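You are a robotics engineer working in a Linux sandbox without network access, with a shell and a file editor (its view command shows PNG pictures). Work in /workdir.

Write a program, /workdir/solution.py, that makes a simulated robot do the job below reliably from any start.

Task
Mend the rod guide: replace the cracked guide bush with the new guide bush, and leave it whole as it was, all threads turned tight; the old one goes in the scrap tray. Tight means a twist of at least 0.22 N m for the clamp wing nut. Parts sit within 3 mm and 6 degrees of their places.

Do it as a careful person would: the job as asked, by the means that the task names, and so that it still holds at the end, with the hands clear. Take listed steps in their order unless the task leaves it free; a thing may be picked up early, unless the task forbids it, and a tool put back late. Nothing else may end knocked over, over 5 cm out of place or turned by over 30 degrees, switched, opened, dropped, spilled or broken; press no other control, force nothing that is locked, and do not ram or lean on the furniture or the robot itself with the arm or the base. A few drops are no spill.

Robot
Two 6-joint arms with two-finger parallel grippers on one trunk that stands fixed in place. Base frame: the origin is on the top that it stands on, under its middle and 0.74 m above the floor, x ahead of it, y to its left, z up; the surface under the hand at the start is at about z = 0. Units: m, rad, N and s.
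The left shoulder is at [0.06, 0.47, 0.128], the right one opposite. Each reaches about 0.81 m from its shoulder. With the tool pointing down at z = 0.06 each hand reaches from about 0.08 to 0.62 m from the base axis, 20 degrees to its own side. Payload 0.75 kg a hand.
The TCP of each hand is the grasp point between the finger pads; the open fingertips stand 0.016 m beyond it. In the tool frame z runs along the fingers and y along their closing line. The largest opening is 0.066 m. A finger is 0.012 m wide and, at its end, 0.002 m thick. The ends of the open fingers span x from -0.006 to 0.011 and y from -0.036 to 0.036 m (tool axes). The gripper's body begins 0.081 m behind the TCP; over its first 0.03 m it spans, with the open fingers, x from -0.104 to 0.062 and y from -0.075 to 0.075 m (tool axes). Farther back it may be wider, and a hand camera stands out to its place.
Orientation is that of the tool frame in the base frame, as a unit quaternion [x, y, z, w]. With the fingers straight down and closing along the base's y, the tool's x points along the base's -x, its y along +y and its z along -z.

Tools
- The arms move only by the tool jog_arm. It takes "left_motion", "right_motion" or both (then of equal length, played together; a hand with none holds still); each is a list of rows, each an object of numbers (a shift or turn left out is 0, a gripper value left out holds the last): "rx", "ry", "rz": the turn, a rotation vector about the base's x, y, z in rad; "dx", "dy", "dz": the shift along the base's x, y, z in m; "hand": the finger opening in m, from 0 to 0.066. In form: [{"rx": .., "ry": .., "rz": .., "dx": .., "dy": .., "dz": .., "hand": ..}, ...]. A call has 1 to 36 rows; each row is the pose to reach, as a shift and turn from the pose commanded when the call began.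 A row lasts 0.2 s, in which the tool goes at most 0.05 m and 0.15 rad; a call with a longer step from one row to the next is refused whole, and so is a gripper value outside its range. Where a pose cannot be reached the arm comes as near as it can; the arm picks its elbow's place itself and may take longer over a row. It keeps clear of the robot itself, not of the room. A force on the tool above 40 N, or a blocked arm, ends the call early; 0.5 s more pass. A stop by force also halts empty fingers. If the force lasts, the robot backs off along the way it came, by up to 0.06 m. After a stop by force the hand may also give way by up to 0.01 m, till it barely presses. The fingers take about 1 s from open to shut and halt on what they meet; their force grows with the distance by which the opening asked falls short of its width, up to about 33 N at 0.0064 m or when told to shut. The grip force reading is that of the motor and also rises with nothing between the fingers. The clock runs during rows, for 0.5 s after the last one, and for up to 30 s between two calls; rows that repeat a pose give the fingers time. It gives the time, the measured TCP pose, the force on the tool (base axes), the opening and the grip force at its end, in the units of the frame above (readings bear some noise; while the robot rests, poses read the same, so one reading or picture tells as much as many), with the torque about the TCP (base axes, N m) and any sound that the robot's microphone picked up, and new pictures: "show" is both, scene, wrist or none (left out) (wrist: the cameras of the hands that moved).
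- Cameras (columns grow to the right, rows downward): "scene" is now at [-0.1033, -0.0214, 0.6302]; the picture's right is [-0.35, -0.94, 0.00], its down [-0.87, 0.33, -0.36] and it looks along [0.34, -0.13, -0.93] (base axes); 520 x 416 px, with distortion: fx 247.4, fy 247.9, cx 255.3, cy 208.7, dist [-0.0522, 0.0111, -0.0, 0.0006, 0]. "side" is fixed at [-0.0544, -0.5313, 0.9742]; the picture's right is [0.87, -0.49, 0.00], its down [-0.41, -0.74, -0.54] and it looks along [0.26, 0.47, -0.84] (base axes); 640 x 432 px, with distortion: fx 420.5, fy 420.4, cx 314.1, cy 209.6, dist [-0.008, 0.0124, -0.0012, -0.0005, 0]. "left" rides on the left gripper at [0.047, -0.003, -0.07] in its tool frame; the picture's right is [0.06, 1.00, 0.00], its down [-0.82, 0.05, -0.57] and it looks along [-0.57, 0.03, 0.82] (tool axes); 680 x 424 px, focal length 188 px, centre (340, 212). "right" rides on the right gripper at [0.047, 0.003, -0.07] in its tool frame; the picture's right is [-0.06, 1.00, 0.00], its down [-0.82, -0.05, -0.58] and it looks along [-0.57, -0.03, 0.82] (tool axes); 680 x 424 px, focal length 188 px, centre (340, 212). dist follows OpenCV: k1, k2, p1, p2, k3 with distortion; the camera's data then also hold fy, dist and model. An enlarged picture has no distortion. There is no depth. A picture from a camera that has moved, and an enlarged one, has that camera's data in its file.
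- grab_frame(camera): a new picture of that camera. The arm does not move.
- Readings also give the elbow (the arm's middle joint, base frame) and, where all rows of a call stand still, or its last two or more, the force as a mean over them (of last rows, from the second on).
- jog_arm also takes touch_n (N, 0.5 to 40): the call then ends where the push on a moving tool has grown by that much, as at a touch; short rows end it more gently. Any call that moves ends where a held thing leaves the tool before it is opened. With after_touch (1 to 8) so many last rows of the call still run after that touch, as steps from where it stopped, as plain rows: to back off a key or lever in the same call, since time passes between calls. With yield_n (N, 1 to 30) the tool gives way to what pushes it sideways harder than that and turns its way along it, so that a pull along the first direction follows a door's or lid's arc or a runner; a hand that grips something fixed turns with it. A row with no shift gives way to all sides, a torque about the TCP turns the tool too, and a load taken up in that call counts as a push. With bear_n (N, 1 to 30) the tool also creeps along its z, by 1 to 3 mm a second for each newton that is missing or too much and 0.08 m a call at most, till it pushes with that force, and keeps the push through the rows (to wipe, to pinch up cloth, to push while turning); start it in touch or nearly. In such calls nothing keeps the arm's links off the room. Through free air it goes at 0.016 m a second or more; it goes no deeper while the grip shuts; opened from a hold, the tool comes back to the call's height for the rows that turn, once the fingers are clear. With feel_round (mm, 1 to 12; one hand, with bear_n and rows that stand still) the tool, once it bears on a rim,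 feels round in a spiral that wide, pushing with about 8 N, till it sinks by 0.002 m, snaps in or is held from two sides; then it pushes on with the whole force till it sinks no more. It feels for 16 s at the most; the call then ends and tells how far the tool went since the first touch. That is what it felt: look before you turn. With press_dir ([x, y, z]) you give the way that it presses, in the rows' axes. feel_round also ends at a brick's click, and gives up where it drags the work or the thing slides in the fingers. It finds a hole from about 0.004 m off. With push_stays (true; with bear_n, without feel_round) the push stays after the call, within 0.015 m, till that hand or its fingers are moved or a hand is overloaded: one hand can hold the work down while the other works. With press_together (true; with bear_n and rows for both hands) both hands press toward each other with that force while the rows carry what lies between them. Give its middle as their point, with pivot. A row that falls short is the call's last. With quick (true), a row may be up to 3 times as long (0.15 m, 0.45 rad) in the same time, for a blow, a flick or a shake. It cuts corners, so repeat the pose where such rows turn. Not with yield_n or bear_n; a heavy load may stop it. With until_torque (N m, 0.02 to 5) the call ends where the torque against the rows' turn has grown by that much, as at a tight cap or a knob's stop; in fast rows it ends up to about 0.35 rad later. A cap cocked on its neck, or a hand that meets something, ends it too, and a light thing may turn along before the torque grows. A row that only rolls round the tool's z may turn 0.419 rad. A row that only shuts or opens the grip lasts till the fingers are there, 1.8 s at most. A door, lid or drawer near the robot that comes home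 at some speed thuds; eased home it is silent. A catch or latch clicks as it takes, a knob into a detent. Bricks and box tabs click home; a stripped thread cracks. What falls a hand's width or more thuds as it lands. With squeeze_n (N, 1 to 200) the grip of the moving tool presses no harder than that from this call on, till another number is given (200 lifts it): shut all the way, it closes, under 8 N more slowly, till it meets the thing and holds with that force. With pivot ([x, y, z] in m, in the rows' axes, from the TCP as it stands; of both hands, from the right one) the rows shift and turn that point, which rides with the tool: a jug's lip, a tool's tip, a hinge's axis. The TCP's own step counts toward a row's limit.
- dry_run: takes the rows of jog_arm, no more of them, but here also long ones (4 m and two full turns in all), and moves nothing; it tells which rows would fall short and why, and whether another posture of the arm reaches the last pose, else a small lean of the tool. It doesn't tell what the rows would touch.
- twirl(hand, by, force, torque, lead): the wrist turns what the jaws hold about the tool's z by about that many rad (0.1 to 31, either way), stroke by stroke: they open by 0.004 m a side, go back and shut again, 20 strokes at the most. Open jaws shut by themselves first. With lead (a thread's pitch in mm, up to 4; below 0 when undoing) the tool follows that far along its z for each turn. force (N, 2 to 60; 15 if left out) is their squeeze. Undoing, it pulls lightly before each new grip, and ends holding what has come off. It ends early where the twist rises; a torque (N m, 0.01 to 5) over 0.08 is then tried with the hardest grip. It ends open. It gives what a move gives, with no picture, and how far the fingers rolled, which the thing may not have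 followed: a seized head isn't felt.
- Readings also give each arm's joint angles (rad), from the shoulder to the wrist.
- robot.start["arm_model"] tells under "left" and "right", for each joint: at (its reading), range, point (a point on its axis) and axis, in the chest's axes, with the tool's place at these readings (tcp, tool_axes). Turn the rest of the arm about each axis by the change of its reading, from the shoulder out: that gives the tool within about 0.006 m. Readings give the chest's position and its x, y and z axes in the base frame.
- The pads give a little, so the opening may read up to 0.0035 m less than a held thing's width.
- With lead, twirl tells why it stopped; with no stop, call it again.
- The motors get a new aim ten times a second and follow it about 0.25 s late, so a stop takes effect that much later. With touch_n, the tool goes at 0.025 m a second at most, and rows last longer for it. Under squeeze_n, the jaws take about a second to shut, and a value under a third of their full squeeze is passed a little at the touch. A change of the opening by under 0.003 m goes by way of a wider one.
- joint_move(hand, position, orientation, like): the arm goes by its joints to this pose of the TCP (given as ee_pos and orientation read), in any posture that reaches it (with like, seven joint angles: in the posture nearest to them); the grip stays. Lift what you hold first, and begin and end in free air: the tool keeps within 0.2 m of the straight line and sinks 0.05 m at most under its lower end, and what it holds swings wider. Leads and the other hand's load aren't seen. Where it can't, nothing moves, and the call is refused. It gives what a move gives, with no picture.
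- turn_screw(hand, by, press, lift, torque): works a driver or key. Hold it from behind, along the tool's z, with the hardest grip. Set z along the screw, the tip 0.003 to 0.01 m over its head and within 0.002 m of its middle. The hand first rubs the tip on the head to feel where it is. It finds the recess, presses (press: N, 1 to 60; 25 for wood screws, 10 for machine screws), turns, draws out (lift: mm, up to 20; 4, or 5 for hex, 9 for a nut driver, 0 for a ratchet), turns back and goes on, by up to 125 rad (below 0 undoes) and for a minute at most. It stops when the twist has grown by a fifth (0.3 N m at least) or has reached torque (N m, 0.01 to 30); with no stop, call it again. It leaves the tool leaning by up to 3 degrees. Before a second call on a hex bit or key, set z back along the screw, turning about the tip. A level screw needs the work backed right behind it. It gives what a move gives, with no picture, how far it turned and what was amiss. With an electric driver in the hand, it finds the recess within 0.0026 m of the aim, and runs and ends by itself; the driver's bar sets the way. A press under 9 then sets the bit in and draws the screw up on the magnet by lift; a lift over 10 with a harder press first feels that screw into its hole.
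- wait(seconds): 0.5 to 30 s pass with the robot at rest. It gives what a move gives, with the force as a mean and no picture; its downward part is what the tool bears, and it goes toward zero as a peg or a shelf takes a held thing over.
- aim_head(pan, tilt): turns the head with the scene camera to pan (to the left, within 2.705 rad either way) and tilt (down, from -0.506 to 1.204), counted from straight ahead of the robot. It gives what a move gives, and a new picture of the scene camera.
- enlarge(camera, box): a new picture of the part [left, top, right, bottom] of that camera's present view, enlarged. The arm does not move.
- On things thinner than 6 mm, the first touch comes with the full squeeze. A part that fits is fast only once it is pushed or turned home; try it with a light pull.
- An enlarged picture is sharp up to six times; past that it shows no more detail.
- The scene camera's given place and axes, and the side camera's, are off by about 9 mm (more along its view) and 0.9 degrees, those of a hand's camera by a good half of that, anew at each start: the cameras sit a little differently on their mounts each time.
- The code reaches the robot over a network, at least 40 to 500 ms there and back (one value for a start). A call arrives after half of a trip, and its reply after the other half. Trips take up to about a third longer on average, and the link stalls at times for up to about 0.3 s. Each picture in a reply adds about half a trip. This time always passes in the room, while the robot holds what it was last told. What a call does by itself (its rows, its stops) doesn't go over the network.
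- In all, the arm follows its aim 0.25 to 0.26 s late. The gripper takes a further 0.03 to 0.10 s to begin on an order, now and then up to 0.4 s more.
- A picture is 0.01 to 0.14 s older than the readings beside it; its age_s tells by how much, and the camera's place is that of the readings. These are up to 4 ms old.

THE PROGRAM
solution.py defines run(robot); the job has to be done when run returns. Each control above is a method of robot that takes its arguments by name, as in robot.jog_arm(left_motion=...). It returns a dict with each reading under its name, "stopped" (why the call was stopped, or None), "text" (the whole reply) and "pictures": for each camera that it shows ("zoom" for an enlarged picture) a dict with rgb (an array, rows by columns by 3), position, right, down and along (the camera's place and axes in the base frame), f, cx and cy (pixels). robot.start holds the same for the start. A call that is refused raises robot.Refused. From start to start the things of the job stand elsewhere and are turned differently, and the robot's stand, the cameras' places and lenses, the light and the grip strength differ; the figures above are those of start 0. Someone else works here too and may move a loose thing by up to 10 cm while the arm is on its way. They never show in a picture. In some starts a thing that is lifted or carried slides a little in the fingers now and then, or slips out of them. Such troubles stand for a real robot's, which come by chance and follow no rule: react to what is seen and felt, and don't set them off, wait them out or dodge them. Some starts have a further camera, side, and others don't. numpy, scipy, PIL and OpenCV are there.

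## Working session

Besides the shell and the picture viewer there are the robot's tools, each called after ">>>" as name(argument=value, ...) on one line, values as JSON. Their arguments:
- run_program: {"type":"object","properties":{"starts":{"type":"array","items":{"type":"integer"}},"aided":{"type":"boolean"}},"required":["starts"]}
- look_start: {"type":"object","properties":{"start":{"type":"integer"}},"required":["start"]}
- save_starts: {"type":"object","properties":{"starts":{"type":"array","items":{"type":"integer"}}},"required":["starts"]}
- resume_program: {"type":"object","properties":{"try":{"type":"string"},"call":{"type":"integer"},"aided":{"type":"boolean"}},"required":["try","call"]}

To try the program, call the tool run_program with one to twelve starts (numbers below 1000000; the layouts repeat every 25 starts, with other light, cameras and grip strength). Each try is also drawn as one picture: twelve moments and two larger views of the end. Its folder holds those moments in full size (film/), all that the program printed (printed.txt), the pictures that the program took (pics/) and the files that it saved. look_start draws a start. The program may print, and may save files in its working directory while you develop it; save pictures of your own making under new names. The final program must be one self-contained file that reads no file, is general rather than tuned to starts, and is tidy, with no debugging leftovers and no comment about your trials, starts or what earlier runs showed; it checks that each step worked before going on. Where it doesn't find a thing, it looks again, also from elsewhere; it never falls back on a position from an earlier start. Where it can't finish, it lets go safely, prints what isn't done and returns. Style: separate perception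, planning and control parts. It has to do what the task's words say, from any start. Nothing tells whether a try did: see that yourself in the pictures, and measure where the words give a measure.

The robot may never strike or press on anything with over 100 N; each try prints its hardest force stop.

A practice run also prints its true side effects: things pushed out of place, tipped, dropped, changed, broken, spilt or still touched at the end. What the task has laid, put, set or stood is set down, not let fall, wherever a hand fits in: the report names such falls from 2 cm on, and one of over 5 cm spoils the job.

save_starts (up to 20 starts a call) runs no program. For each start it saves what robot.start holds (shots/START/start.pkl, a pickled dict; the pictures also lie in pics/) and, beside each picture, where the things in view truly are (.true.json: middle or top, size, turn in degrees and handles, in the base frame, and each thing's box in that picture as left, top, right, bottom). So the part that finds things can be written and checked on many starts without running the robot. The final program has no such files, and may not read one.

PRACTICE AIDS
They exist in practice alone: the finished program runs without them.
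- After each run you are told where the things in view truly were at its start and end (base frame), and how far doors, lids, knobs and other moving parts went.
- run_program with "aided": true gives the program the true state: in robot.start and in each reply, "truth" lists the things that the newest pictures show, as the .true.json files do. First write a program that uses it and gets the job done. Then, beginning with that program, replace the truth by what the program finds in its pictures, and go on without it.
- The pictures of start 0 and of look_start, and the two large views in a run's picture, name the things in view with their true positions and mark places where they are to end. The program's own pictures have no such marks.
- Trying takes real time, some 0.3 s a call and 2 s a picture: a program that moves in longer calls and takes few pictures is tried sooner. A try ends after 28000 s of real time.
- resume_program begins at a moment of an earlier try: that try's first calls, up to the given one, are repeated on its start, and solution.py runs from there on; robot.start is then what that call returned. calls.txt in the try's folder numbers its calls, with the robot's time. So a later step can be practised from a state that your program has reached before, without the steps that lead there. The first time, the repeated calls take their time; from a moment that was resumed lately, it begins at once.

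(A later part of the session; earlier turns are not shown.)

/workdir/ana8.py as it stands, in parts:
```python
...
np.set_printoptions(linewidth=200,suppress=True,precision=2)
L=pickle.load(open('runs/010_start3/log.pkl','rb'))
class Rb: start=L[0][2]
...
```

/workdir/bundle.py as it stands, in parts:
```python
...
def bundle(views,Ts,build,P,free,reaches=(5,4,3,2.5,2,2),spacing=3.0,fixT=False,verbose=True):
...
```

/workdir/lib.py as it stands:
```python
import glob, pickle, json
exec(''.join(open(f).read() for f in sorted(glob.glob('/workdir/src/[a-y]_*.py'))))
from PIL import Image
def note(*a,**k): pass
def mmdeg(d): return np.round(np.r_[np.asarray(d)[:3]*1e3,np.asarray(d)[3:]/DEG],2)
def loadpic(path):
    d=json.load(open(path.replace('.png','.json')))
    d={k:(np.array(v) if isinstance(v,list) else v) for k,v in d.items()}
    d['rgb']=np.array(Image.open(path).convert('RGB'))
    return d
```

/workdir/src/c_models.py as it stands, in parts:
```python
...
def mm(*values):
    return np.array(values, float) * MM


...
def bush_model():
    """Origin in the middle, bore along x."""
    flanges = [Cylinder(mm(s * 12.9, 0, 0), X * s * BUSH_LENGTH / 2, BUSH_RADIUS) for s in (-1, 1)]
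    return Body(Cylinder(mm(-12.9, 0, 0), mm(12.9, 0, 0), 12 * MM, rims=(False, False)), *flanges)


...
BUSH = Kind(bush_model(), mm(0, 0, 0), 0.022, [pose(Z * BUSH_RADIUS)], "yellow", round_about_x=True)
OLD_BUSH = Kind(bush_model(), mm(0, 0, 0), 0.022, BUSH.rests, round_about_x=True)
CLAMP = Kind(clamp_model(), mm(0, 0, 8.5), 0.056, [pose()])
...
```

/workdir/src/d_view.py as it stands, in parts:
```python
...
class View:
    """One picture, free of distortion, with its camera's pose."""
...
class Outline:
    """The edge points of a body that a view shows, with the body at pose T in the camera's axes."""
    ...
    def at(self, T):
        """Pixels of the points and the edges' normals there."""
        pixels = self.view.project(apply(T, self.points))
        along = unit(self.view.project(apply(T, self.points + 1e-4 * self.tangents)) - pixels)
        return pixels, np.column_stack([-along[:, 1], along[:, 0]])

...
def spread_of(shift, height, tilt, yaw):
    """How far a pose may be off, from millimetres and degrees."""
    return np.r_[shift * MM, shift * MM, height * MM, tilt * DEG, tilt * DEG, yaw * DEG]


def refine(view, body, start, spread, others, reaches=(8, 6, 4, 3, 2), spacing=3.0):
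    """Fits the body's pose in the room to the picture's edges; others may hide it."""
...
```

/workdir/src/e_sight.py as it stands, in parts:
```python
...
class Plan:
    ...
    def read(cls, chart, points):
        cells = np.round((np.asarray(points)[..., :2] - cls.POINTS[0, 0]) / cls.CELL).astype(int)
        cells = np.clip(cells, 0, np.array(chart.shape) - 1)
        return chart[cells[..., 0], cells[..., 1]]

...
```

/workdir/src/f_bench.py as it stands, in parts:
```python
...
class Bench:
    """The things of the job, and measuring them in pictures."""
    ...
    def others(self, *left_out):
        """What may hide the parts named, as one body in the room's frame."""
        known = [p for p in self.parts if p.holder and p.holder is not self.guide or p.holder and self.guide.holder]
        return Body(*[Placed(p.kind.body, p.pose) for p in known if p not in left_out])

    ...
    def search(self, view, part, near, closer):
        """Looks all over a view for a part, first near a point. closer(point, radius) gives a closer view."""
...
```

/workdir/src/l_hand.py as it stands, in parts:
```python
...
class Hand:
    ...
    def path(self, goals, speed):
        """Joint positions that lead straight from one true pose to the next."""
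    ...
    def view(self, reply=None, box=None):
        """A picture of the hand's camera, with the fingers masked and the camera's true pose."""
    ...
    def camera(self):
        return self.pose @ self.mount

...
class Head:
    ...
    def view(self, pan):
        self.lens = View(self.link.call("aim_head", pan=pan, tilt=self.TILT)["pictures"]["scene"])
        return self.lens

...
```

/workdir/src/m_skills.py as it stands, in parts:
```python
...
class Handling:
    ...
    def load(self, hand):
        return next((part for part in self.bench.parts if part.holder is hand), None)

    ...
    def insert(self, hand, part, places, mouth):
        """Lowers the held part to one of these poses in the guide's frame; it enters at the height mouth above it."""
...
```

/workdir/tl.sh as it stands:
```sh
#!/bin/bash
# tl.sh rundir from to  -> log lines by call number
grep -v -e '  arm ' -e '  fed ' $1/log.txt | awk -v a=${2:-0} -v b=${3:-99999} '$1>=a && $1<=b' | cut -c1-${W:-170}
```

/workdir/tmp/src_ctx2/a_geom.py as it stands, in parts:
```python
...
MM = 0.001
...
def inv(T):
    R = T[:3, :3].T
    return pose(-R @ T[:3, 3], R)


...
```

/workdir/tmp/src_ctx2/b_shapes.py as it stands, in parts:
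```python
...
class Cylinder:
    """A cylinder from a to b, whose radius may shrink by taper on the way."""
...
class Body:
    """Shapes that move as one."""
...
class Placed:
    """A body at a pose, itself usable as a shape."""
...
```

View /workdir/tmp/m.png

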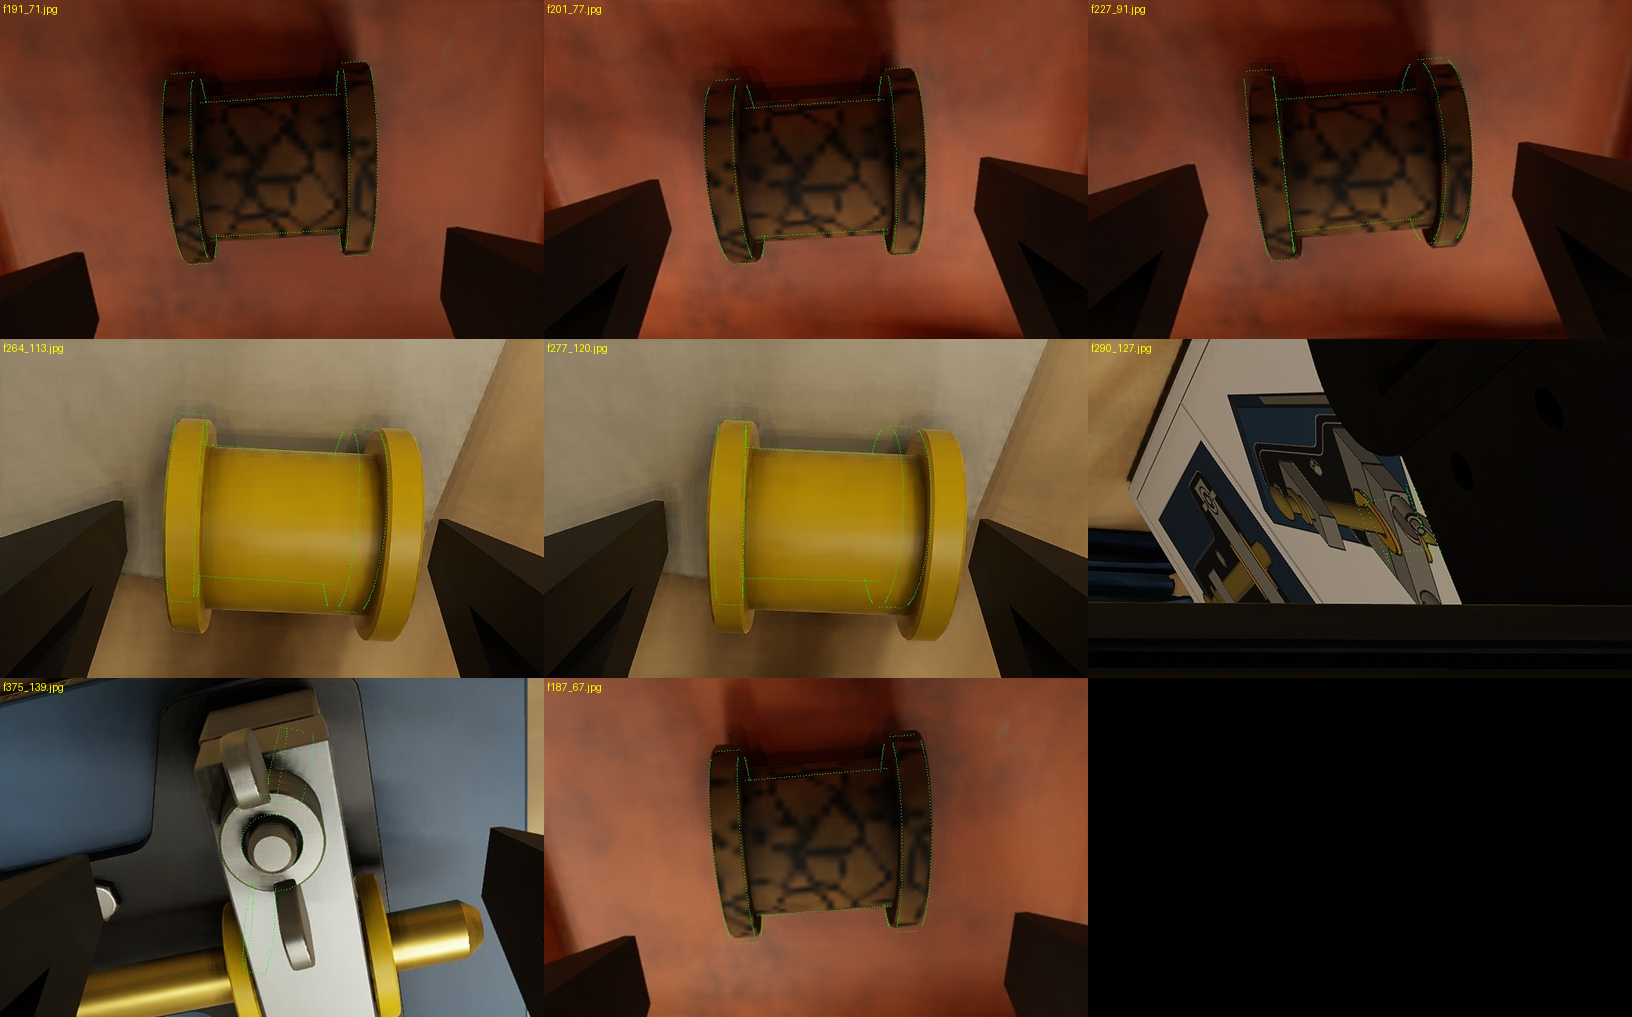

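```bash
cd /workdir; for k in 25 26 27 28 29 30; do stat -c '%y %n' runs/016_start$k/log.txt runs/016_start$k/film.png | cut -c12-19,36-; done | paste - - ; cp solution.py runs/sol016.py; ls runs/016_start27/pics | tail -8; head -5 runs/016_start27/calls.txt | cut -c1-200; ./tl.sh runs/016_start27 112 128; du -sh runs; df -h . | tail -1; cat nutfit.py | head -40
```

```text
21:05:14 runs/016_start25/log.txt	00:00:00 runs/016_start25/film.png
21:14:26 runs/016_start26/log.txt	00:00:00 runs/016_start26/film.png
21:00:00 runs/016_start27/log.txt	00:00:00 runs/016_start27/film.png
21:03:02 runs/016_start28/log.txt	00:00:00 runs/016_start28/film.png
21:13:42 runs/016_start29/log.txt	00:00:00 runs/016_start29/film.png
21:14:23 runs/016_start30/log.txt	00:00:00 runs/016_start30/film.png
180_zoom.json
180_zoom.png
181_right.json
181_right.png
182_right.json
182_right.png
183_zoom.json
183_zoom.png
1 4.4 s jog_arm
2 6.0 s jog_arm
3 7.9 s jog_arm
4 10.1 s jog_arm
5 10.8 s enlarge
113 turn 3.14 ([-0.4, -0.9, 0.0], [0.09, -0.12, -0.07], 0.0167, 31.3)
114 go right [0.4 0.8 -1 -0.11 0.04 0.33]
115 go right [0.04 0.14 -1.25 -0.22 0.09 0.16]
115 feed 1.2 -0.0 ([3.3, 4.5, -0.5], [0.08, 0.01, 0.04], 0.0167, 31.3)
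116 go right [-0.42 -0.15 -1.35 -0.06 0.11 -0.06]
117 go right [0.35 0.64 -1.31 0.02 -0.01 0.2]
117 feed 1.3 -0.0 ([3.9, 6.9, 1.3], [-0.05, 0.05, 0.04], 0.0167, 31.7)
118 measure wing nut 0.86 311 [-0.12 0.27 -1.89 -0.03 -0.83 -0.01]
118 held wing nut [-0.32 0.02 -19.84 1.13 -0.07 179.85] 16.7
119 STOP stopped in row 17 (right hand): the held thing left the tool; the commanded pose is now the measured one ['right_width: 0.0', 'right_gripper_force: 24.4', 'heard
119 TROUBLE the right arm was stopped (stopped in row 17 (right hand): the held thing left the tool; the commanded pose is now the measured one)
122 go right [-0.82 3.77 -1.76 -0.1 0.07 0.55]
124 search rod guide 0.95 719 [218.28 -61.17 -0.54 -1.19 -0.93 -132.05]
125 go right [1.47 -1.07 -0.86 -0.52 0.2 -0.26]
125 sight 0.86 300 [-0.85 -0.17 -0.19 0.04 0.31 -0.01]
126 go right [0.11 -0.58 1.57 0.28 0.05 -0.27]
126 sight 0.78 214 [0.58 0.45 -0.27 0.27 0.15 0.01]
127 measure wing nut 0.32 91 [12.22 -11.25 1.74 -15.35 -0.18 0.69]
127 TROUBLE the wing nut is not where it was
779M	runs
/dev/vda        252G  2.3G   79G   3% /
from lib import *
src=open('bundle.py').read(); exec(src[src.index('def bundle'):src.index("if __name__")].replace('[1e4]*3+[1e2]*3','[3e9]*3+[1e7]*3'))
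def mkview(rgb,f,c,bl):
    v=View(dict(rgb=rgb,f=f,cx=c[0]+.5,cy=c[1]+.5,right=X,down=Y,along=Z,position=np.zeros(3))); v.blocked=bl; return v
V=pickle.load(open(glob.glob('runs/013*/nutviews.pkl')[0],'rb'))
P=dict(x0=8.4,z0=4.8,x1=17.6,z1=9.6,x2=19.9,z2=20,x3=19.2,z3=22.7,x4=16.8,z4=24.6,x5=12.6,z5=24.6,x6=10.7,z6=23,x7=7.2,t=2,r=8.8,tp=.5,h=13.2,ri=5.3)
def build(P):
    wing=[(P['x%d'%i],P['z%d'%i]) for i in range(7)]+[(P['x7'],P['h'])]
    wings=[Prism([mm(s*x,-P['t'],z) for x,z in wing],mm(0,2*P['t'],0),rounded=True) for s in(-1,1)]
    return Body(Cylinder(np.zeros(3),Z*P['h']*MM,P['r']*MM,taper=P['tp']*MM),Ring(Z*P['h']*MM,Z,P['ri']*MM),*wings)
views=[mkview(*v[:4]) for k,v in enumerate(V) if k!=11]; Ts=[v[4] for k,v in enumerate(V) if k!=11]
Ts=[refine(v,build(P),T,[.0005]*3+[.004]*3,reaches=(10,6,4),spacing=3).T for v,T in zip(views,Ts)]
P,Ts2=bundle(views,Ts,build,P,[k for k in P if k not in('x0','x7','z2','x4','x5')],reaches=(6,5,4,3,3))
print([round(refine(v,build(P),T,[.0005]*3+[.004]*3,reaches=(6,4,3),spacing=3).share,2) for v,T in zip(views,Ts2)])
print([mmdeg(difference(a,b))[:3] for a,b in zip(Ts,Ts2)][:5])
```

View /workdir/runs/016_start27/film.png

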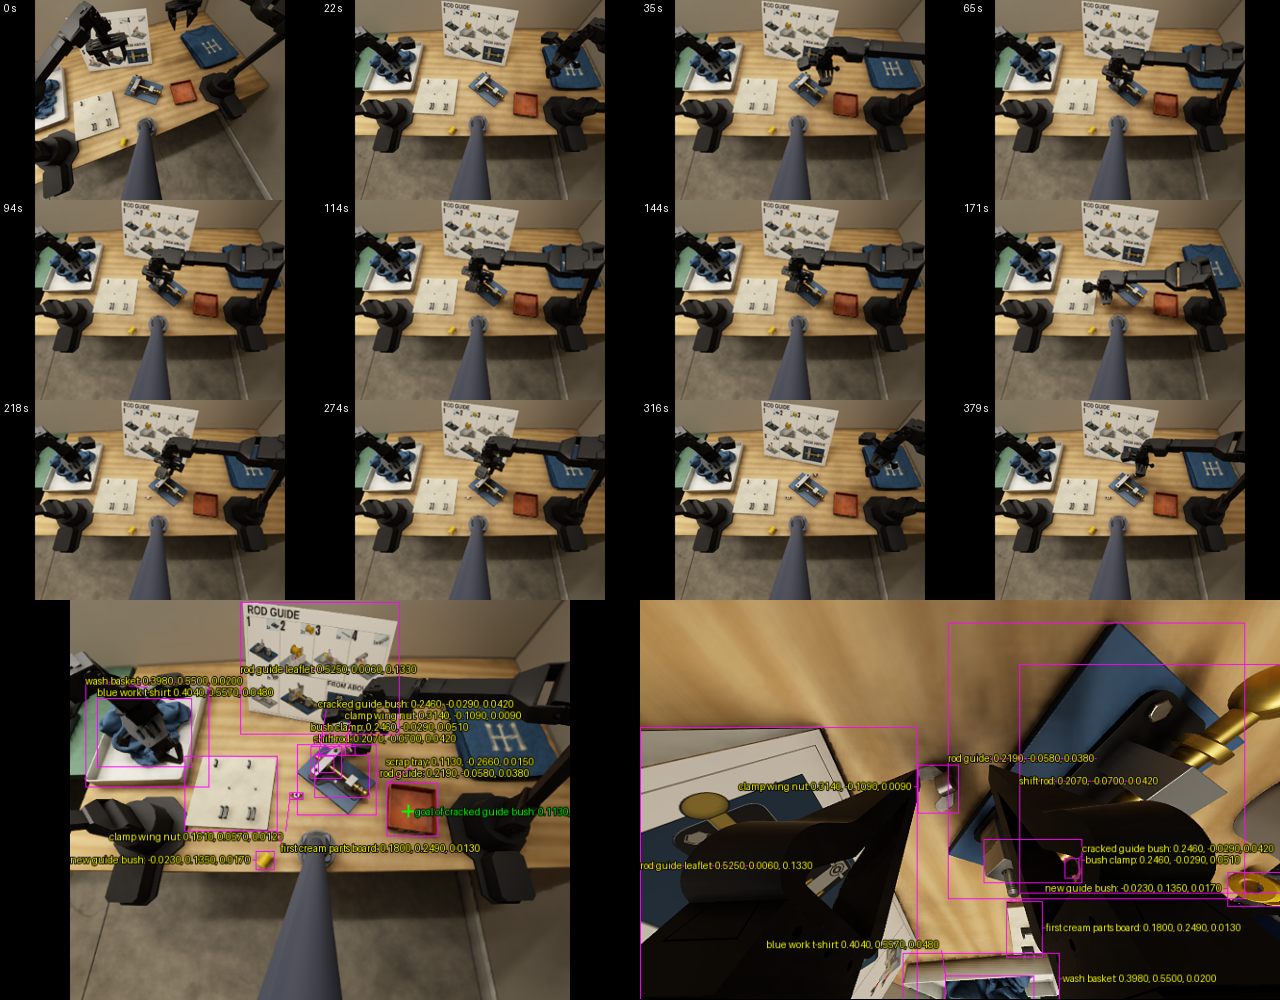

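```bash
cd /workdir; cat > replay.py <<'E'
"""replay.py solution_copy rundir : re-runs a dev solution on its recorded replies and saves rundir/fits.pkl (every measure/search/sight)."""
import sys,glob,pickle,os,json,numpy as np
from PIL import Image
sol,run=os.path.abspath(sys.argv[1]),os.path.abspath(sys.argv[2])
L=pickle.load(open(run+'/log.pkl','rb')); files=[f for f in sorted(glob.glob(run+'/pics/*.png')) if not os.path.basename(f).startswith('000_')]
os.makedirs('/tmp/rp',exist_ok=True); os.chdir('/tmp/rp')
G={'__name__':'sol'}; exec(compile(open(sol).read(),sol,'exec'),G); G['PICS']=False
class Done(BaseException): pass
class R:
    start=L[0][2]; Refused=RuntimeError; i=0; k=0
    def __getattr__(s,name):
        def call(**kw):
            s.i+=1
            if s.i>=len(L) or L[s.i][0]!=name: raise Done
            r=dict(L[s.i][2]); r['pictures']=dict(r['pictures'])
            for c in r['pictures']:
                f=files[s.k]; s.k+=1; assert f.endswith(c+'.png'),(f,c)
                r['pictures'][c]={**r['pictures'][c],'rgb':np.array(Image.open(f).convert('RGB')),'file':f}
            return r
        return call
V=G['View']; init=V.__init__
def vinit(s,p): init(s,p); s.file=p.get('file')
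V.__init__=vinit
out=[]; B=G['Bench']; robot=R(); KN={id(G[n]):n for n in('BASE','TRAY','ROD','BUSH','OLD_BUSH','CLAMP','NUT')}
def state(b): return [(p.name,KN[id(p.kind)],p.pose if p.holder and (p.holder is not b.guide or b.guide.holder) else None,p.as_built,type(p.holder).__name__) for p in b.parts]
m=B.measure
def measure(b,view,part,spread):
    rec=dict(call=robot.i,file=view.file,camera=view.camera.copy(),blocked=np.packbits(view.blocked>0),state=state(b),index=b.parts.index(part),spread=spread,truth=L[robot.i][2].get('truth'))
    ok=m(b,view,part,spread); out.append({**rec,'ok':ok,'T':part.pose}); return ok
B.measure=measure
try: G['run'](robot)
except Done: pass
pickle.dump(out,open(run+'/fits.pkl','wb')); print(run,robot.i,len(L),len(out))
E
time (for k in 25 26 27; do python3 replay.py runs/sol016.py runs/016_start$k; done & for k in 28 29 30; do python3 replay.py runs/sol016.py runs/016_start$k; done; wait); cat bundle.py | head -40
```

```text
gave up: 5 the cracked bush is not where it was
/workdir/runs/016_start28 219 220 34
gave up: 6 the new bush is not between the fingers
/workdir/runs/016_start25 305 306 52
/workdir/runs/016_start29 498 498 80
done
/workdir/runs/016_start26 473 474 77
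done
/workdir/runs/016_start30 451 452 77
gave up: 2 the wing nut is not where it was
/workdir/runs/016_start27 151 152 18
from calib_model import *
def multistart(v,b,T,n=12,reach=60):
    rng=np.random.default_rng(0); best=None
    for i in range(n):
        T1=pose(rng.normal(0,0.005,3)*(i>0))@T
        T1=coarse(v,b,T1,reach)
        r=refine(v,b,T1,[.01]*3+[.08]*3,reaches=(14,10,8,6,4,3,2),spacing=8)
        if best is None or r.share>best.share: best=r
    return best
def bundle(views,Ts,build,P,free,reaches=(5,4,3,2.5,2,2),spacing=3.0,fixT=False,verbose=True):
    P=dict(P); Ts=list(Ts); m=len(free)
    for reach in reaches:
        b=build(P); bs=[build({**P,k:P[k]+1e-4}) for k in free]
        data=[]
        for v,T in zip(views,Ts):
            eye=inv(T)[:3,3]; step=max(spacing*norm(eye)/v.f,0.5*MM)
            p0,t0=b.edges(eye,step); o=Outline(v,b,T,(),spacing)
            from scipy.spatial import cKDTree
            idx=cKDTree(np.c_[p0,t0]).query(np.c_[o.points,o.tangents])[1]
            D=[]
            for bb in bs:
                p1=bb.edges(eye,step)[0]
                D.append((p1-p0)[idx]/1e-4 if p1.shape==p0.shape else np.zeros((len(idx),3)))
            tg,n,w=o.search(T,reach); data.append([o,np.stack(D,2),tg,n,w])
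        for sc in (0.6*reach,0.4*reach,0.3*reach):
            N=m+6*len(views); H=np.zeros((N,N)); g=np.zeros(N)
            for i,((o,D,tg,n,w),T) in enumerate(zip(data,Ts)):
                r,J=o.misfit(T,tg,n); Jp=np.einsum('ni,nim->nm',J[:,:3],D)
                ww=w/(1+(r/sc)**2)**2; JJ=np.c_[Jp,J]; ii=np.r_[np.arange(m),m+6*i+np.arange(6)]
                H[np.ix_(ii,ii)]+=JJ.T@(ww[:,None]*JJ); g[ii]+=JJ.T@(ww*r)
            H+=np.diag(np.r_[np.ones(m)*1.0,np.tile([1e4]*3+[1e2]*3,len(views))*(1e12 if fixT else 1)])
            d=-np.linalg.solve(H,g)
            for j,k in enumerate(free): P[k]+=d[j]
            for i in range(len(views)):
                Ts[i]=Ts[i]@nudge(d[m+6*i:m+6*i+6]); data[i][0].points=data[i][0].points+data[i][1]@d[:m]
    C=np.sqrt(np.diag(np.linalg.inv(H)))
    if verbose: print(' '.join(f'{k}={P[k]:.2f}({C[j]:.2f})' for j,k in enumerate(free)))
    return P,Ts
if __name__=='__main__':
    G=flat_pose(0.198,-0.034,0,-55*DEG)
real	1m4.990s
user	1m55.330s
sys	0m2.356s
```

```bash
cd /workdir; cat > ds.py <<'E'
from lib import *
np.set_printoptions(linewidth=200,suppress=True,precision=2)
def records(pattern):
    return [dict(r,run=f.split('/')[1]) for f in sorted(glob.glob(f'runs/{pattern}/fits.pkl')) for r in pickle.load(open(f,'rb'))]
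class Holder: pose=np.eye(4); up=Z
def restore(r):
    v=View(loadpic(r['file'])); v.camera=r['camera'].copy(); v.blocked=np.unpackbits(r['blocked'])[:v.blocked.size].reshape(v.blocked.shape)
    b=Bench()
    for p,(name,kind,T,built,h) in zip(b.parts,r['state']):
        p.holder,p.T,p.as_built=(None,None,False) if T is None else (Table,T,built)
    return v,b,b.parts[r['index']]
def overlay(v,body,T,others=Body(),col=(0,255,0),im=None):
    im=v.rgb.copy() if im is None else im; C=inv(v.camera)@T; ol=Outline(v,body,C,[Placed(others,inv(T))],3.0)
    if len(ol.points):
        for x,y in np.round(ol.at(C)[0]).astype(int): im[max(y,0):y+1,max(x,0):x+1]=col
    return im
def sheet(ims,out,cols=3,scale=.8,labels=None):
    ims=[cv2.resize(cv2.copyMakeBorder(i,0,max(0,424-i.shape[0]),0,max(0,680-i.shape[1]),0)[:424,:680],None,fx=scale,fy=scale,interpolation=cv2.INTER_AREA) for i in ims]
    for i,l in zip(ims,labels or []): cv2.putText(i,str(l),(3,12),0,.45,(255,255,0),1)
    ims+=[ims[0]*0]*(-len(ims)%cols)
    cv2.imwrite(out,np.vstack([np.hstack(ims[i:i+cols]) for i in range(0,len(ims),cols)])[...,::-1])
E
python3 - <<'E'
from ds import *
R=records('016*')
for k in ('new bush','cracked bush','clamp','rod'):
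    print(k)
    for run in sorted({r['run'] for r in R}):
        import re
        print('  ',run[-2:],' '.join(f"{l.split()[0]}:{re.search(r' (0\.\d+|1\.0|0) ',l[4:]).group(1)}" for l in open(f'runs/{run}/log.txt') if f'measure {k}' in l))
rs=[r for r in R if r['state'][r['index']][0]=='new bush' and r['run'][-2:] in('26','30')]
ims=[]
for r in rs[1:4]+rs[-3:]:
    v,b,p=restore(r); ims.append(overlay(v,p.kind.body,r['T'],b.others(p)))
sheet(ims,'tmp/m.png',2,1.15)
E
```

```text
new bush
   25 247:0.6 249:0.54 262:0.59 264:0.48 275:0.59 277:0.49 288:0.53 301:0.59 303:0.59 305:0.49
   26 205:0.56 207:0.65 209:0.74 217:0.69 220:0.72 222:0.72 231:0.71
   27 
   28 
   29 199:0.76 201:0.74 205:0.69 207:0.72 209:0.74 219:0.77
   30 191:0.77 193:0.72 198:0.69 200:0.71 209:0.74 212:0.73 214:0.76 218:0.8 220:0.7 222:0.71 230:0.85
cracked bush
   25 172:0.71 174:0.66 180:0.63 183:0.6 191:0.55 199:0.55 201:0.53 209:0.55 217:0.53 225:0.58 227:0.59 232:0.65 235:0.63 242:0.68
   26 180:0.8 182:0.71 189:0.72 192:0.77 200:0.71
   27 
   28 167:0.76 169:0.63 176:0.66 179:0.61 187:0.53 195:0.54 203:0.54 211:0.52 219:0.51
   29 173:0.75 175:0.71 183:0.65 186:0.59 194:0.64
   30 167:0.84 169:0.74 175:0.77 178:0.59 186:0.66
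clamp
   25 135:0.78 137:0.85 148:0.71 150:0.87 158:0.93
   26 143:0.91 145:0.88 156:0.86 158:0.8 166:0.92 248:0.91 250:0.91 254:0.84 256:0.86 258:0.89 264:0.93 266:0.86 278:0.9
   27 
   28 128:0.93 130:0.92 142:0.78 144:0.81 153:0.84
   29 131:0.83 133:0.9 144:0.83 146:0.84 154:0.96 236:0.89 238:0.88 244:0.86 246:0.86 248:0.88 261:0.85 269:0.87 271:0.86 282:0.9 284:0.89 286:0.89 301:0.9
   30 130:0.91 132:0.92 142:0.86 144:0.82 152:0.95 245:0.96 247:0.93 252:0.89 254:0.85 256:0.87 269:0.94
rod
   25 160:0.86 162:0.85 170:0.95
   26 168:0.89 170:0.9 178:0.97 234:0.93 236:0.92 246:0.9
   27 
   28 155:0.86 157:0.88 165:0.91
   29 156:0.88 158:0.87 171:0.94 222:0.92 224:0.92 234:0.87
   30 154:0.91 156:0.89 165:0.96 232:0.96 234:0.94 243:0.89
```

View /workdir/tmp/m.png

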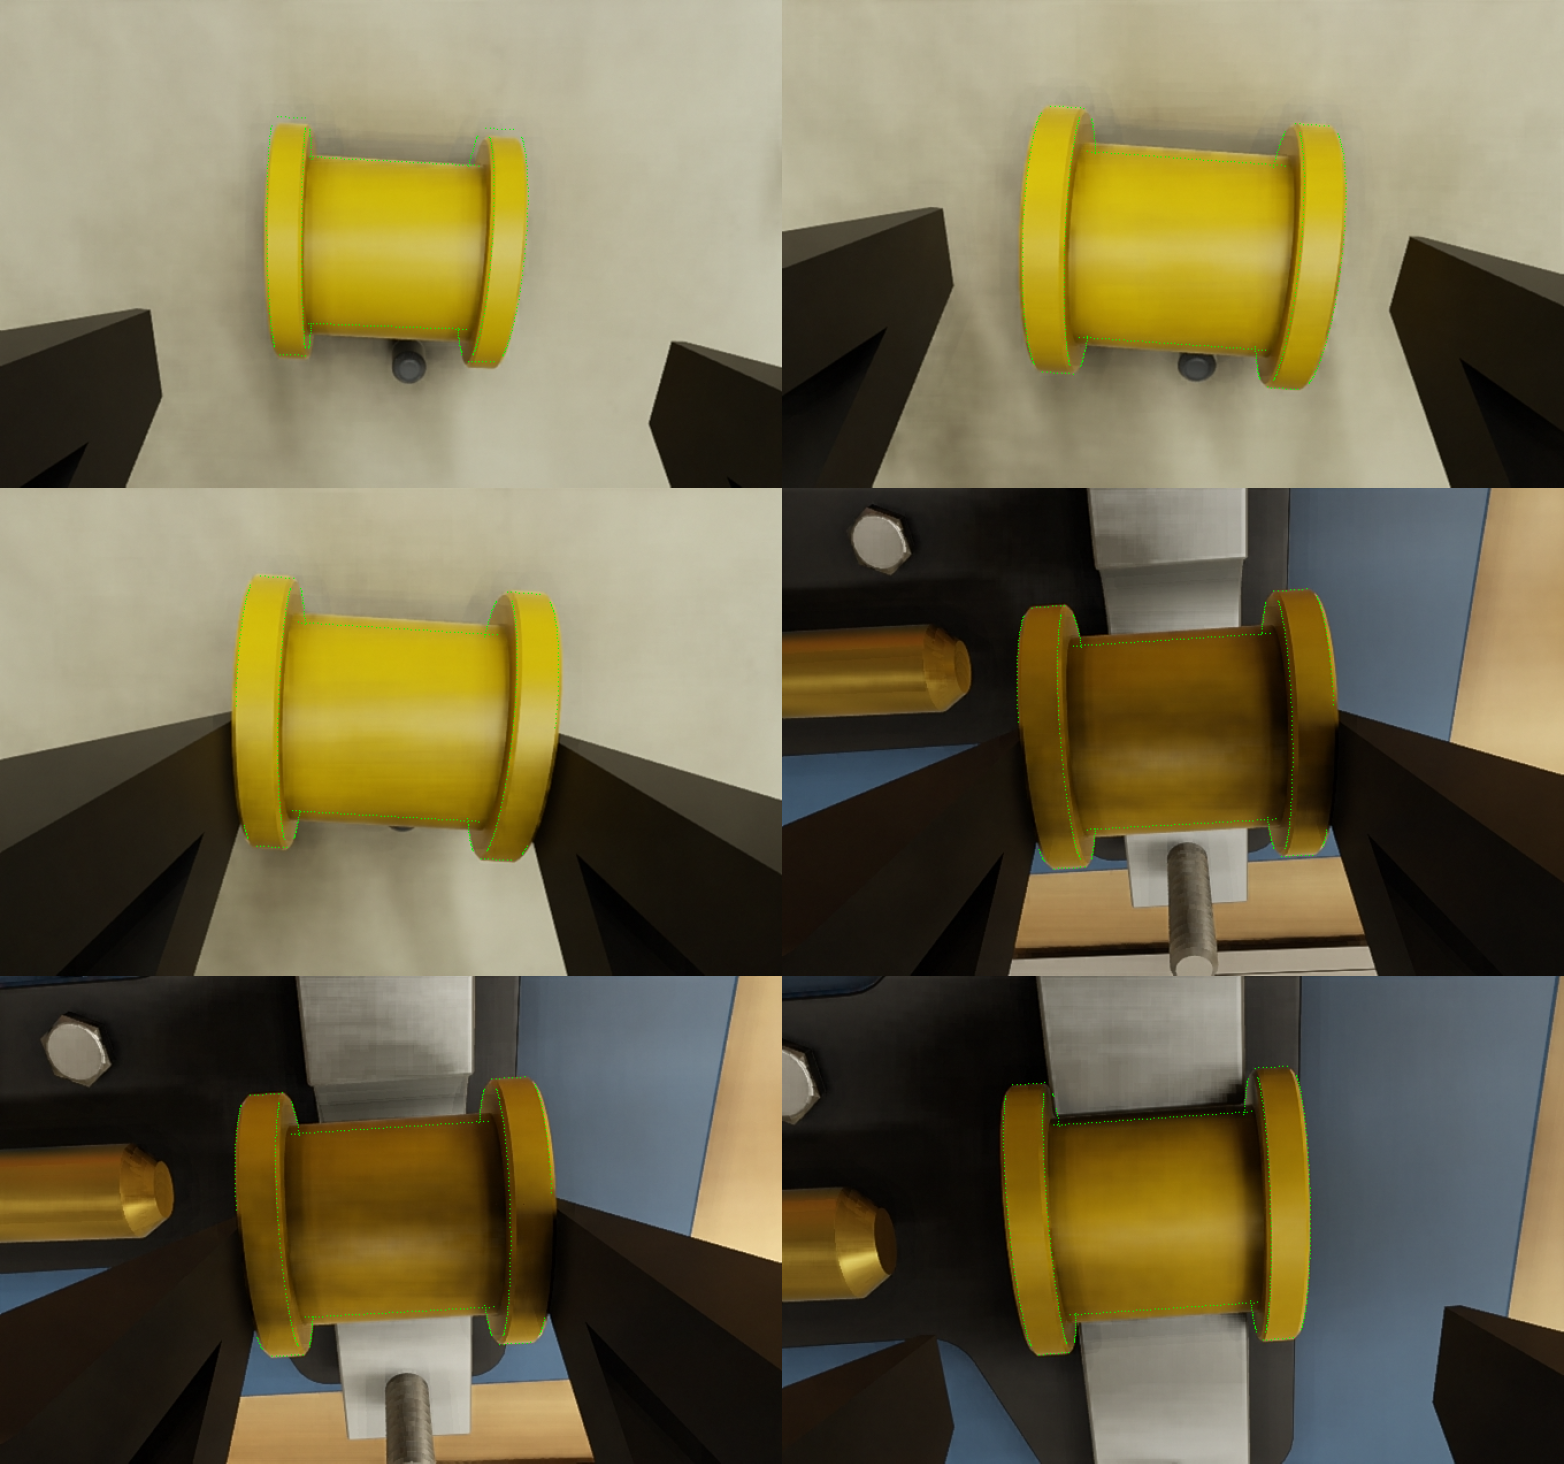

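```bash
cd /workdir; cat > tmp/bushfit.py <<'E'
import sys; sys.path.insert(0,'.')
from ds import *
src=open('bundle.py').read(); exec(src[src.index('def bundle'):src.index("if __name__")].replace('[1e4]*3+[1e2]*3','[1e5]*3+[1e3]*3'))
R=records('016*')
for name in ('new bush','cracked bush'):
    rs=[r for r in R if r['state'][r['index']][0]==name and r['ok'] and (r['run'][-2:]!='25' or name!='new bush') and (r['state'][r['index']][4]=='Hand' or r['T'][2,3]<.035)]
    views=[restore(r)[0] for r in rs]; Ts=[inv(v.camera)@r['T'] for v,r in zip(views,rs)]
    def build(P):
        fl=[Cylinder(mm(s*P['xi'],0,0),mm(s*P['xo'],0,0),P['R']*MM) for s in(-1,1)]
        return Body(Cylinder(mm(-P['xi'],0,0),mm(P['xi'],0,0),P['r']*MM,rims=(False,False)),*fl)
    P=dict(xi=12.8,xo=17.5,R=17,r=13)
    P,Ts=bundle(views,Ts,build,P,['xi','xo','r'],reaches=(9,7,6,5,4,3,3))
    print([round(refine(v,build(P),v.camera@T,spread_of(1,1,2,2),Body()).share,2) for v,T in zip(views,Ts)])
    print([(round((v.camera@T)[2,3]*1e3,1),round(r['T'][2,3]*1e3,1)) for v,T,r in zip(views,Ts,rs) if r['state'][r['index']][4]!='Hand'])
E
python3 tmp/bushfit.py | sed 's/np.float64//g'
```

```text
xi=12.86(0.01) xo=17.45(0.01) r=13.04(0.01)
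[0.76, 0.74, 0.85, 0.91, 0.94, 0.92, 0.95, 0.96, 0.86, 0.93, 0.94, 0.95, 0.94, 0.89, 0.92, 0.93, 0.92, 0.97, 0.92, 0.9, 0.87]
[((26.5), (24.9)), ((26.3), (26.7)), ((27.0), (26.8)), ((26.6), (26.4)), ((27.0), (26.8)), ((18.4), (18.1)), ((18.6), (18.3)), ((17.7), (17.5)), ((16.5), (16.3)), ((16.3), (16.2))]
xi=12.70(0.01) xo=17.69(0.01) r=13.04(0.01)
[0.86, 0.88, 0.87, 0.7, 0.78, 0.82, 0.82, 0.89, 0.87, 0.94, 0.91, 0.83, 0.89, 0.87, 0.88, 0.93, 0.86, 0.92, 0.96]
[((19.8), (20.8)), ((20.5), (21.5)), ((20.8), (21.3)), ((19.9), (21.3)), ((20.9), (20.9)), ((19.2), (20.6)), ((19.8), (21.1))]
```

```bash
cd /workdir; sed -i 's/Cylinder(mm(-12.9, 0, 0), mm(12.9, 0, 0), 12 \* MM/Cylinder(mm(-12.9, 0, 0), mm(12.9, 0, 0), 13 * MM/' src/c_models.py; W=150 ./tl.sh runs/016_start29 243 262; echo;  W=150 ./tl.sh runs/016_start26 296 378 | grep -v -e sight -e ' go ' -e trim -e 'measure'; python3 - <<'E'
import pickle
L=pickle.load(open('runs/016_start27/log.pkl','rb'))
print([t for t in L[-2][2]['truth'] if 'nut' in t['name']])
E
```

```text
243 go right [-0.16 0.44 0.74 0.28 0.01 -0.04]
243 feed -0.7 -0.0 ([0.5, -0.4, -1.3], [0.02, 0.01, 0.05], 0.0231, 33.1)
244 measure clamp 0.86 244 [-0.18 -0.41 -0.12 0.04 -0.4 -0.17]
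244 held clamp [-23.59 0.29 -20.88 0.07 -0.75 89.93] 23.1
245 go right [0.66 -1.46 3.04 0.22 -0.18 -0.26]
245 sight 0.9 188 [1.27 1.01 -0.07 0.36 -0.13 -0.25]
246 measure clamp 0.86 244 [-0.04 -0.95 0.97 -0.71 0.14 -0.2]
246 held clamp [-22.65 0.23 -19.91 -0.59 -1.2 89.73] 23.1
247 go right [0.61 0.26 0.05 -0.08 0.04 -0.31]
247 sight 0.94 208 [-0.06 0.65 0.6 1.17 0.07 0.18]
248 measure clamp 0.88 247 [-0.16 0.03 -0.09 0.01 0.56 -0.09]
248 held clamp [-22.67 0.08 -20 -1.02 -0.75 89.63] 23.1
249 go right [0.75 -0.75 1.06 -0 0 -0.3]
250 go right [0.3 -0.18 0.62 -0.02 0.06 -0.25]
251 go right [-0.71 0.52 0.9 -0.03 0.01 0.01]
252 go right [0.1 0.15 -0.55 0.03 0.01 0.07]
253 go right [-0.3 -0.07 0.91 0.16 0.07 -0.01]
254 go right [0.34 -0.49 0.97 -0.01 -0.08 -0.25]
255 go right [-0.33 -0.21 0.83 0.11 0.09 -0.27]
256 go right [0.16 -0.35 1.53 0.08 -0.09 -0.21]
257 go right [-0.44 1.14 6.27 0.52 0.04 -0.24]
258 feed 0.3 -6.0 ([-0.2, 4.0, -1.6], [-0.18, 0.03, 0.01], 0.0231, 33.1)
260 go right [0.57 1.18 0.87 0.05 -0.08 -0.08]
260 sight 0.86 231 [0.23 0.43 -0.46 0.64 -0.34 -0.01]
261 measure clamp 0.85 318 [-0.11 -0.09 -1.47 0.16 2.95 0.21]
261 inserted clamp [-1.83 0.41 -1.09 0.45 3.58 -0.09]
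261 TROUBLE the clamp does not sit on the saddle

299 feed -0.1 -6.0 ([0.1, -3.5, -1.7], [0.08, -0.1, 0.01], 0.0168, 33.0)
302 inserted wing nut [-0.22 0.97 -0.27 0.41 -0.94 0.12]
304 nut at [0.16 -1.31 66.15 0.67 -0.27 135.07]
307 turn -1.98 ([-0.1, 6.1, 2.9], [-0.35, 0.05, 0.14], 0.0169, 32.9)
309 turn -3.14 ([0.3, 1.5, -0.1], [-0.09, -0.04, 0.15], 0.0169, 32.6)
311 turn -3.14 ([-1.1, -1.6, 0.5], [-0.03, 0.22, 0.08], 0.0169, 32.8)
313 nut at [0.08 -0.6 64.98 0.64 0.7 24.32]
317 turn -3.19 ([0.0, -0.5, -0.9], [0.06, 0.09, 0.13], 0.0169, 32.8)
319 turn -3.13 ([-0.3, -1.5, -0.1], [0.12, 0.11, 0.12], 0.017, 32.8)
321 turn -3.15 ([0.1, 1.5, -0.5], [0.09, 0.15, 0.09], 0.017, 33.3)
323 nut at [0.3 -0.62 63.3 -0.37 0.26 -158.44]
324 turn -3.13 ([0.0, 5.5, -0.6], [-0.22, 0.12, 0.16], 0.0168, 32.9)
326 turn -3.15 ([-0.5, 2.1, 0.3], [-0.1, 0.12, 0.12], 0.0167, 32.9)
328 turn -3.15 ([1.5, 8.8, 0.3], [-0.27, 0.05, 0.14], 0.0166, 33.0)
330 nut at [0.13 -0.61 61.05 0.37 0.34 20.28]
333 turn -3.12 ([0.3, -1.7, 0.6], [0.14, 0.04, 0.18], 0.0167, 32.9)
335 nut at [0.19 -0.69 60.8 -0.6 0.27 -158.51]
336 turn -3.14 ([0.1, 2.9, 0.8], [-0.06, 0.1, 0.12], 0.0168, 32.8)
338 nut at [0.39 -0.3 60 0.18 0.32 21.11]
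340 turn -0.21 ([0.6, -0.9, 0.0], [0.07, 0.14, 0.11], 0.017, 33.3)
341 turn -0.22 ([0.1, 4.8, -0.2], [-0.23, 0.13, 0.12], 0.017, 33.6)
342 turn -0.22 ([0.7, 4.4, -1.1], [-0.24, 0.21, 0.14], 0.017, 32.9)
343 turn -0.22 ([-0.1, -0.5, 0.0], [-0.01, 0.16, 0.16], 0.017, 32.8)
344 turn -0.21 ([-0.5, -1.3, 0.3], [-0.06, 0.11, 0.16], 0.017, 33.6)
345 turn -0.21 ([0.2, -1.4, 0.3], [0.03, 0.16, 0.16], 0.017, 33.1)
346 turn -0.21 ([-0.3, -0.7, 1.3], [-0.04, 0.11, 0.14], 0.017, 33.1)
347 turn -0.21 ([-0.2, -1.6, -0.8], [-0.06, 0.08, 0.11], 0.017, 32.4)
348 turn -0.22 ([-0.5, 0.7, -0.2], [-0.18, 0.03, 0.14], 0.017, 32.8)
349 turn -0.22 ([-0.5, -1.3, 0.4], [-0.08, 0.06, 0.1], 0.017, 33.2)
350 turn -0.22 ([1.1, 4.4, -0.1], [-0.25, 0.11, 0.17], 0.017, 33.4)
351 turn -0.2 ([0.7, 4.4, 0.7], [-0.24, 0.05, 0.11], 0.017, 32.8)
352 turn -0.22 ([0.5, 3.5, 0.0], [-0.24, 0.09, 0.13], 0.017, 32.7)
353 turn -0.22 ([0.7, 5.2, 0.3], [-0.31, 0.16, 0.13], 0.017, 32.8)
354 turn -0.22 ([0.4, 2.9, 0.4], [-0.27, 0.18, 0.1], 0.017, 33.3)
356 nut at [0.22 -0.6 59.7 -0.49 0.7 -164.34]
358 turn -0.22 ([0.2, 0.5, 0.5], [-0.23, 0.01, 0.13], 0.0166, 33.0)
359 turn -0.22 ([0.8, -0.2, -0.5], [0.01, 0.21, 0.09], 0.0166, 32.9)
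360 turn -0.22 ([0.6, -0.6, 0.3], [0.0, 0.22, 0.12], 0.0166, 32.8)
361 turn -0.22 ([0.5, -0.5, -0.4], [-0.09, 0.13, 0.16], 0.0166, 32.8)
362 turn -0.21 ([-0.7, 1.0, 0.3], [-0.19, 0.06, 0.13], 0.0166, 32.9)
363 turn -0.22 ([0.4, 1.1, -0.2], [-0.14, 0.05, 0.17], 0.0166, 33.0)
364 turn -0.2 ([-0.2, 0.5, 0.2], [-0.16, -0.04, 0.27], 0.0166, 32.4)
365 turn -0.16 ([-0.1, 0.1, -0.2], [-0.09, 0.01, 0.26], 0.0166, 32.9)
366 turn -0.17 ([0.1, 0.3, -0.7], [-0.06, 0.08, 0.3], 0.0164, 32.7)
367 turn -0.14 ([-1.0, -5.4, 0.0], [-0.23, 0.03, 0.29], 0.0171, 33.2)
368 turn -0.14 ([-0.7, -0.9, -0.3], [-0.17, 0.03, 0.39], 0.0166, 32.9)
369 turn -0.1 ([0.0, -0.5, -0.3], [-0.05, 0.14, 0.52], 0.0166, 33.1)
370 turn -0.05 ([0.4, -0.5, 0.2], [-0.04, 0.07, 0.59], 0.0167, 33.1)
371 turn -0.03 ([-0.6, 0.2, -0.4], [-0.04, 0.02, 0.64], 0.0167, 33.2)
375 TROUBLE a wing nut is not to be seen on its stud
[{'name': 'clamp wing nut', 'centre': [0.161, 0.057, 0.012], 'size': [0.04, 0.018, 0.024], 'yaw': 90.0, 'tilt': 0, 'foot_top_z': [0.0, 0.024]}, {'name': 'clamp wing nut', 'centre': [0.314, -0.109, 0.009], 'size': [0.04, 0.018, 0.024], 'yaw': 103.0, 'tilt': 90, 'foot_top_z': [-0.007, 0.024]}]
```

```bash
cd /workdir; cat fake.py | head -50; python3 - <<'E'
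from ds import *
R=records('016*')
rs=[r for r in R if r['state'][r['index']][0]=='clamp' and r['run'][-2:] in('26','29')]
ims=[]
for r in [rs[i] for i in (2,4,5,10,17,18)]:
    v,b,p=restore(r); ims.append(overlay(v,p.kind.body,r['T'],b.others(p)))
sheet(ims,'tmp/m.png',3,.8)
E
```

```text
"""offline logic test: python3 fake.py START  (uses the built solution.py, perception patched out)"""
import sys,pickle,json,glob,os,numpy as np
from scipy.spatial.transform import Rotation
k=int(sys.argv[1]); S=pickle.load(open(f'/workdir/shots/{k}/start.pkl','rb'))
tr={}
for f in glob.glob(f'/workdir/shots/{k}/pics/*.true.json'):
    j=json.load(open(f))
    for t in (j if isinstance(j,list) else j['things']): tr[(t['name'],'top' in t)]=t
S['truth']=list(tr.values()); os.makedirs('/workdir/tmp/fake',exist_ok=True); os.chdir('/workdir/tmp/fake')
N={}; exec(compile(open('/workdir/solution.py').read(),'solution.py','exec'),N); globals().update({a:b for a,b in N.items() if a[0]!='_' and a not in('k','S')})
class Fake:
    class Refused(Exception): pass
    def __init__(s):
        s.start=S; s.r={a:b for a,b in S.items() if a not in('pictures','truth')}; s.arm={}; s.q={}; s.cmd={}; s.n=0; s.turn=0
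        for side in('left','right'):
            a=s.arm[side]=Arm(Link(s),side); s.q[side]=a.aim; s.cmd[side]=a.chain.tool_pose(a.aim)
    def jog_arm(s,**k):
        s.n+=1; stop=None
        for side in('left','right'):
            rows=k.get(side+'_motion')
            if not rows: continue
            assert len(rows)<=36; a=s.arm[side]; O=prev=s.cmd[side]
            for w in rows:
                T=pose(O[:3,3]+[w['dx'],w['dy'],w['dz']],turn([w['rx'],w['ry'],w['rz']])@O[:3,:3]); d=difference(prev,T); prev=T
                assert norm(d[:3])<=.05 and (norm(d[3:])<=.15 or norm(d[3:5])<.01 and abs(d[5])<.419),d
                s.q[side]=a.chain.solve(T,s.q[side]); assert s.q[side] is not None and (s.q[side]<a.chain.high).all() and (s.q[side]>a.chain.low).all(),s.q[side]
                if 'hand' in w: s.r[side+'_width']=w['hand'] if w['hand']>0 else WIDTH[0]
            s.cmd[side]=T; q=s.q[side]-a.sag(s.q[side]); T=a.chain.tool_pose(q); full=np.zeros(7); full[a.chain.used]=q
            s.r.update({side+'_ee_pos':T[:3,3],side+'_orientation':Rotation.from_matrix(T[:3,:3]).as_quat(),side+'_joint angles':full}); s.r['time_s']+=.2*len(rows)+.8
        if 'until_torque' in k: stop='torque'
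        return {**s.r,'stopped':stop,'text':'','pictures':{}}
WIDTH=[0.017]
Hand.view=lambda s,*a,**k:None; Hand.calibrate=lambda s:True; Bench.sight=lambda *a,**k:True; Bench.measure=lambda *a,**k:True
old=Job.seize
def seize(s,h,p,w): WIDTH[0]=w-.001; old(s,h,p,w); WIDTH[0]=.017
Job.seize=seize
f=Fake()
try: run(f)
finally: print(k,'calls',f.n,'time',round(f.r['time_s']))
```

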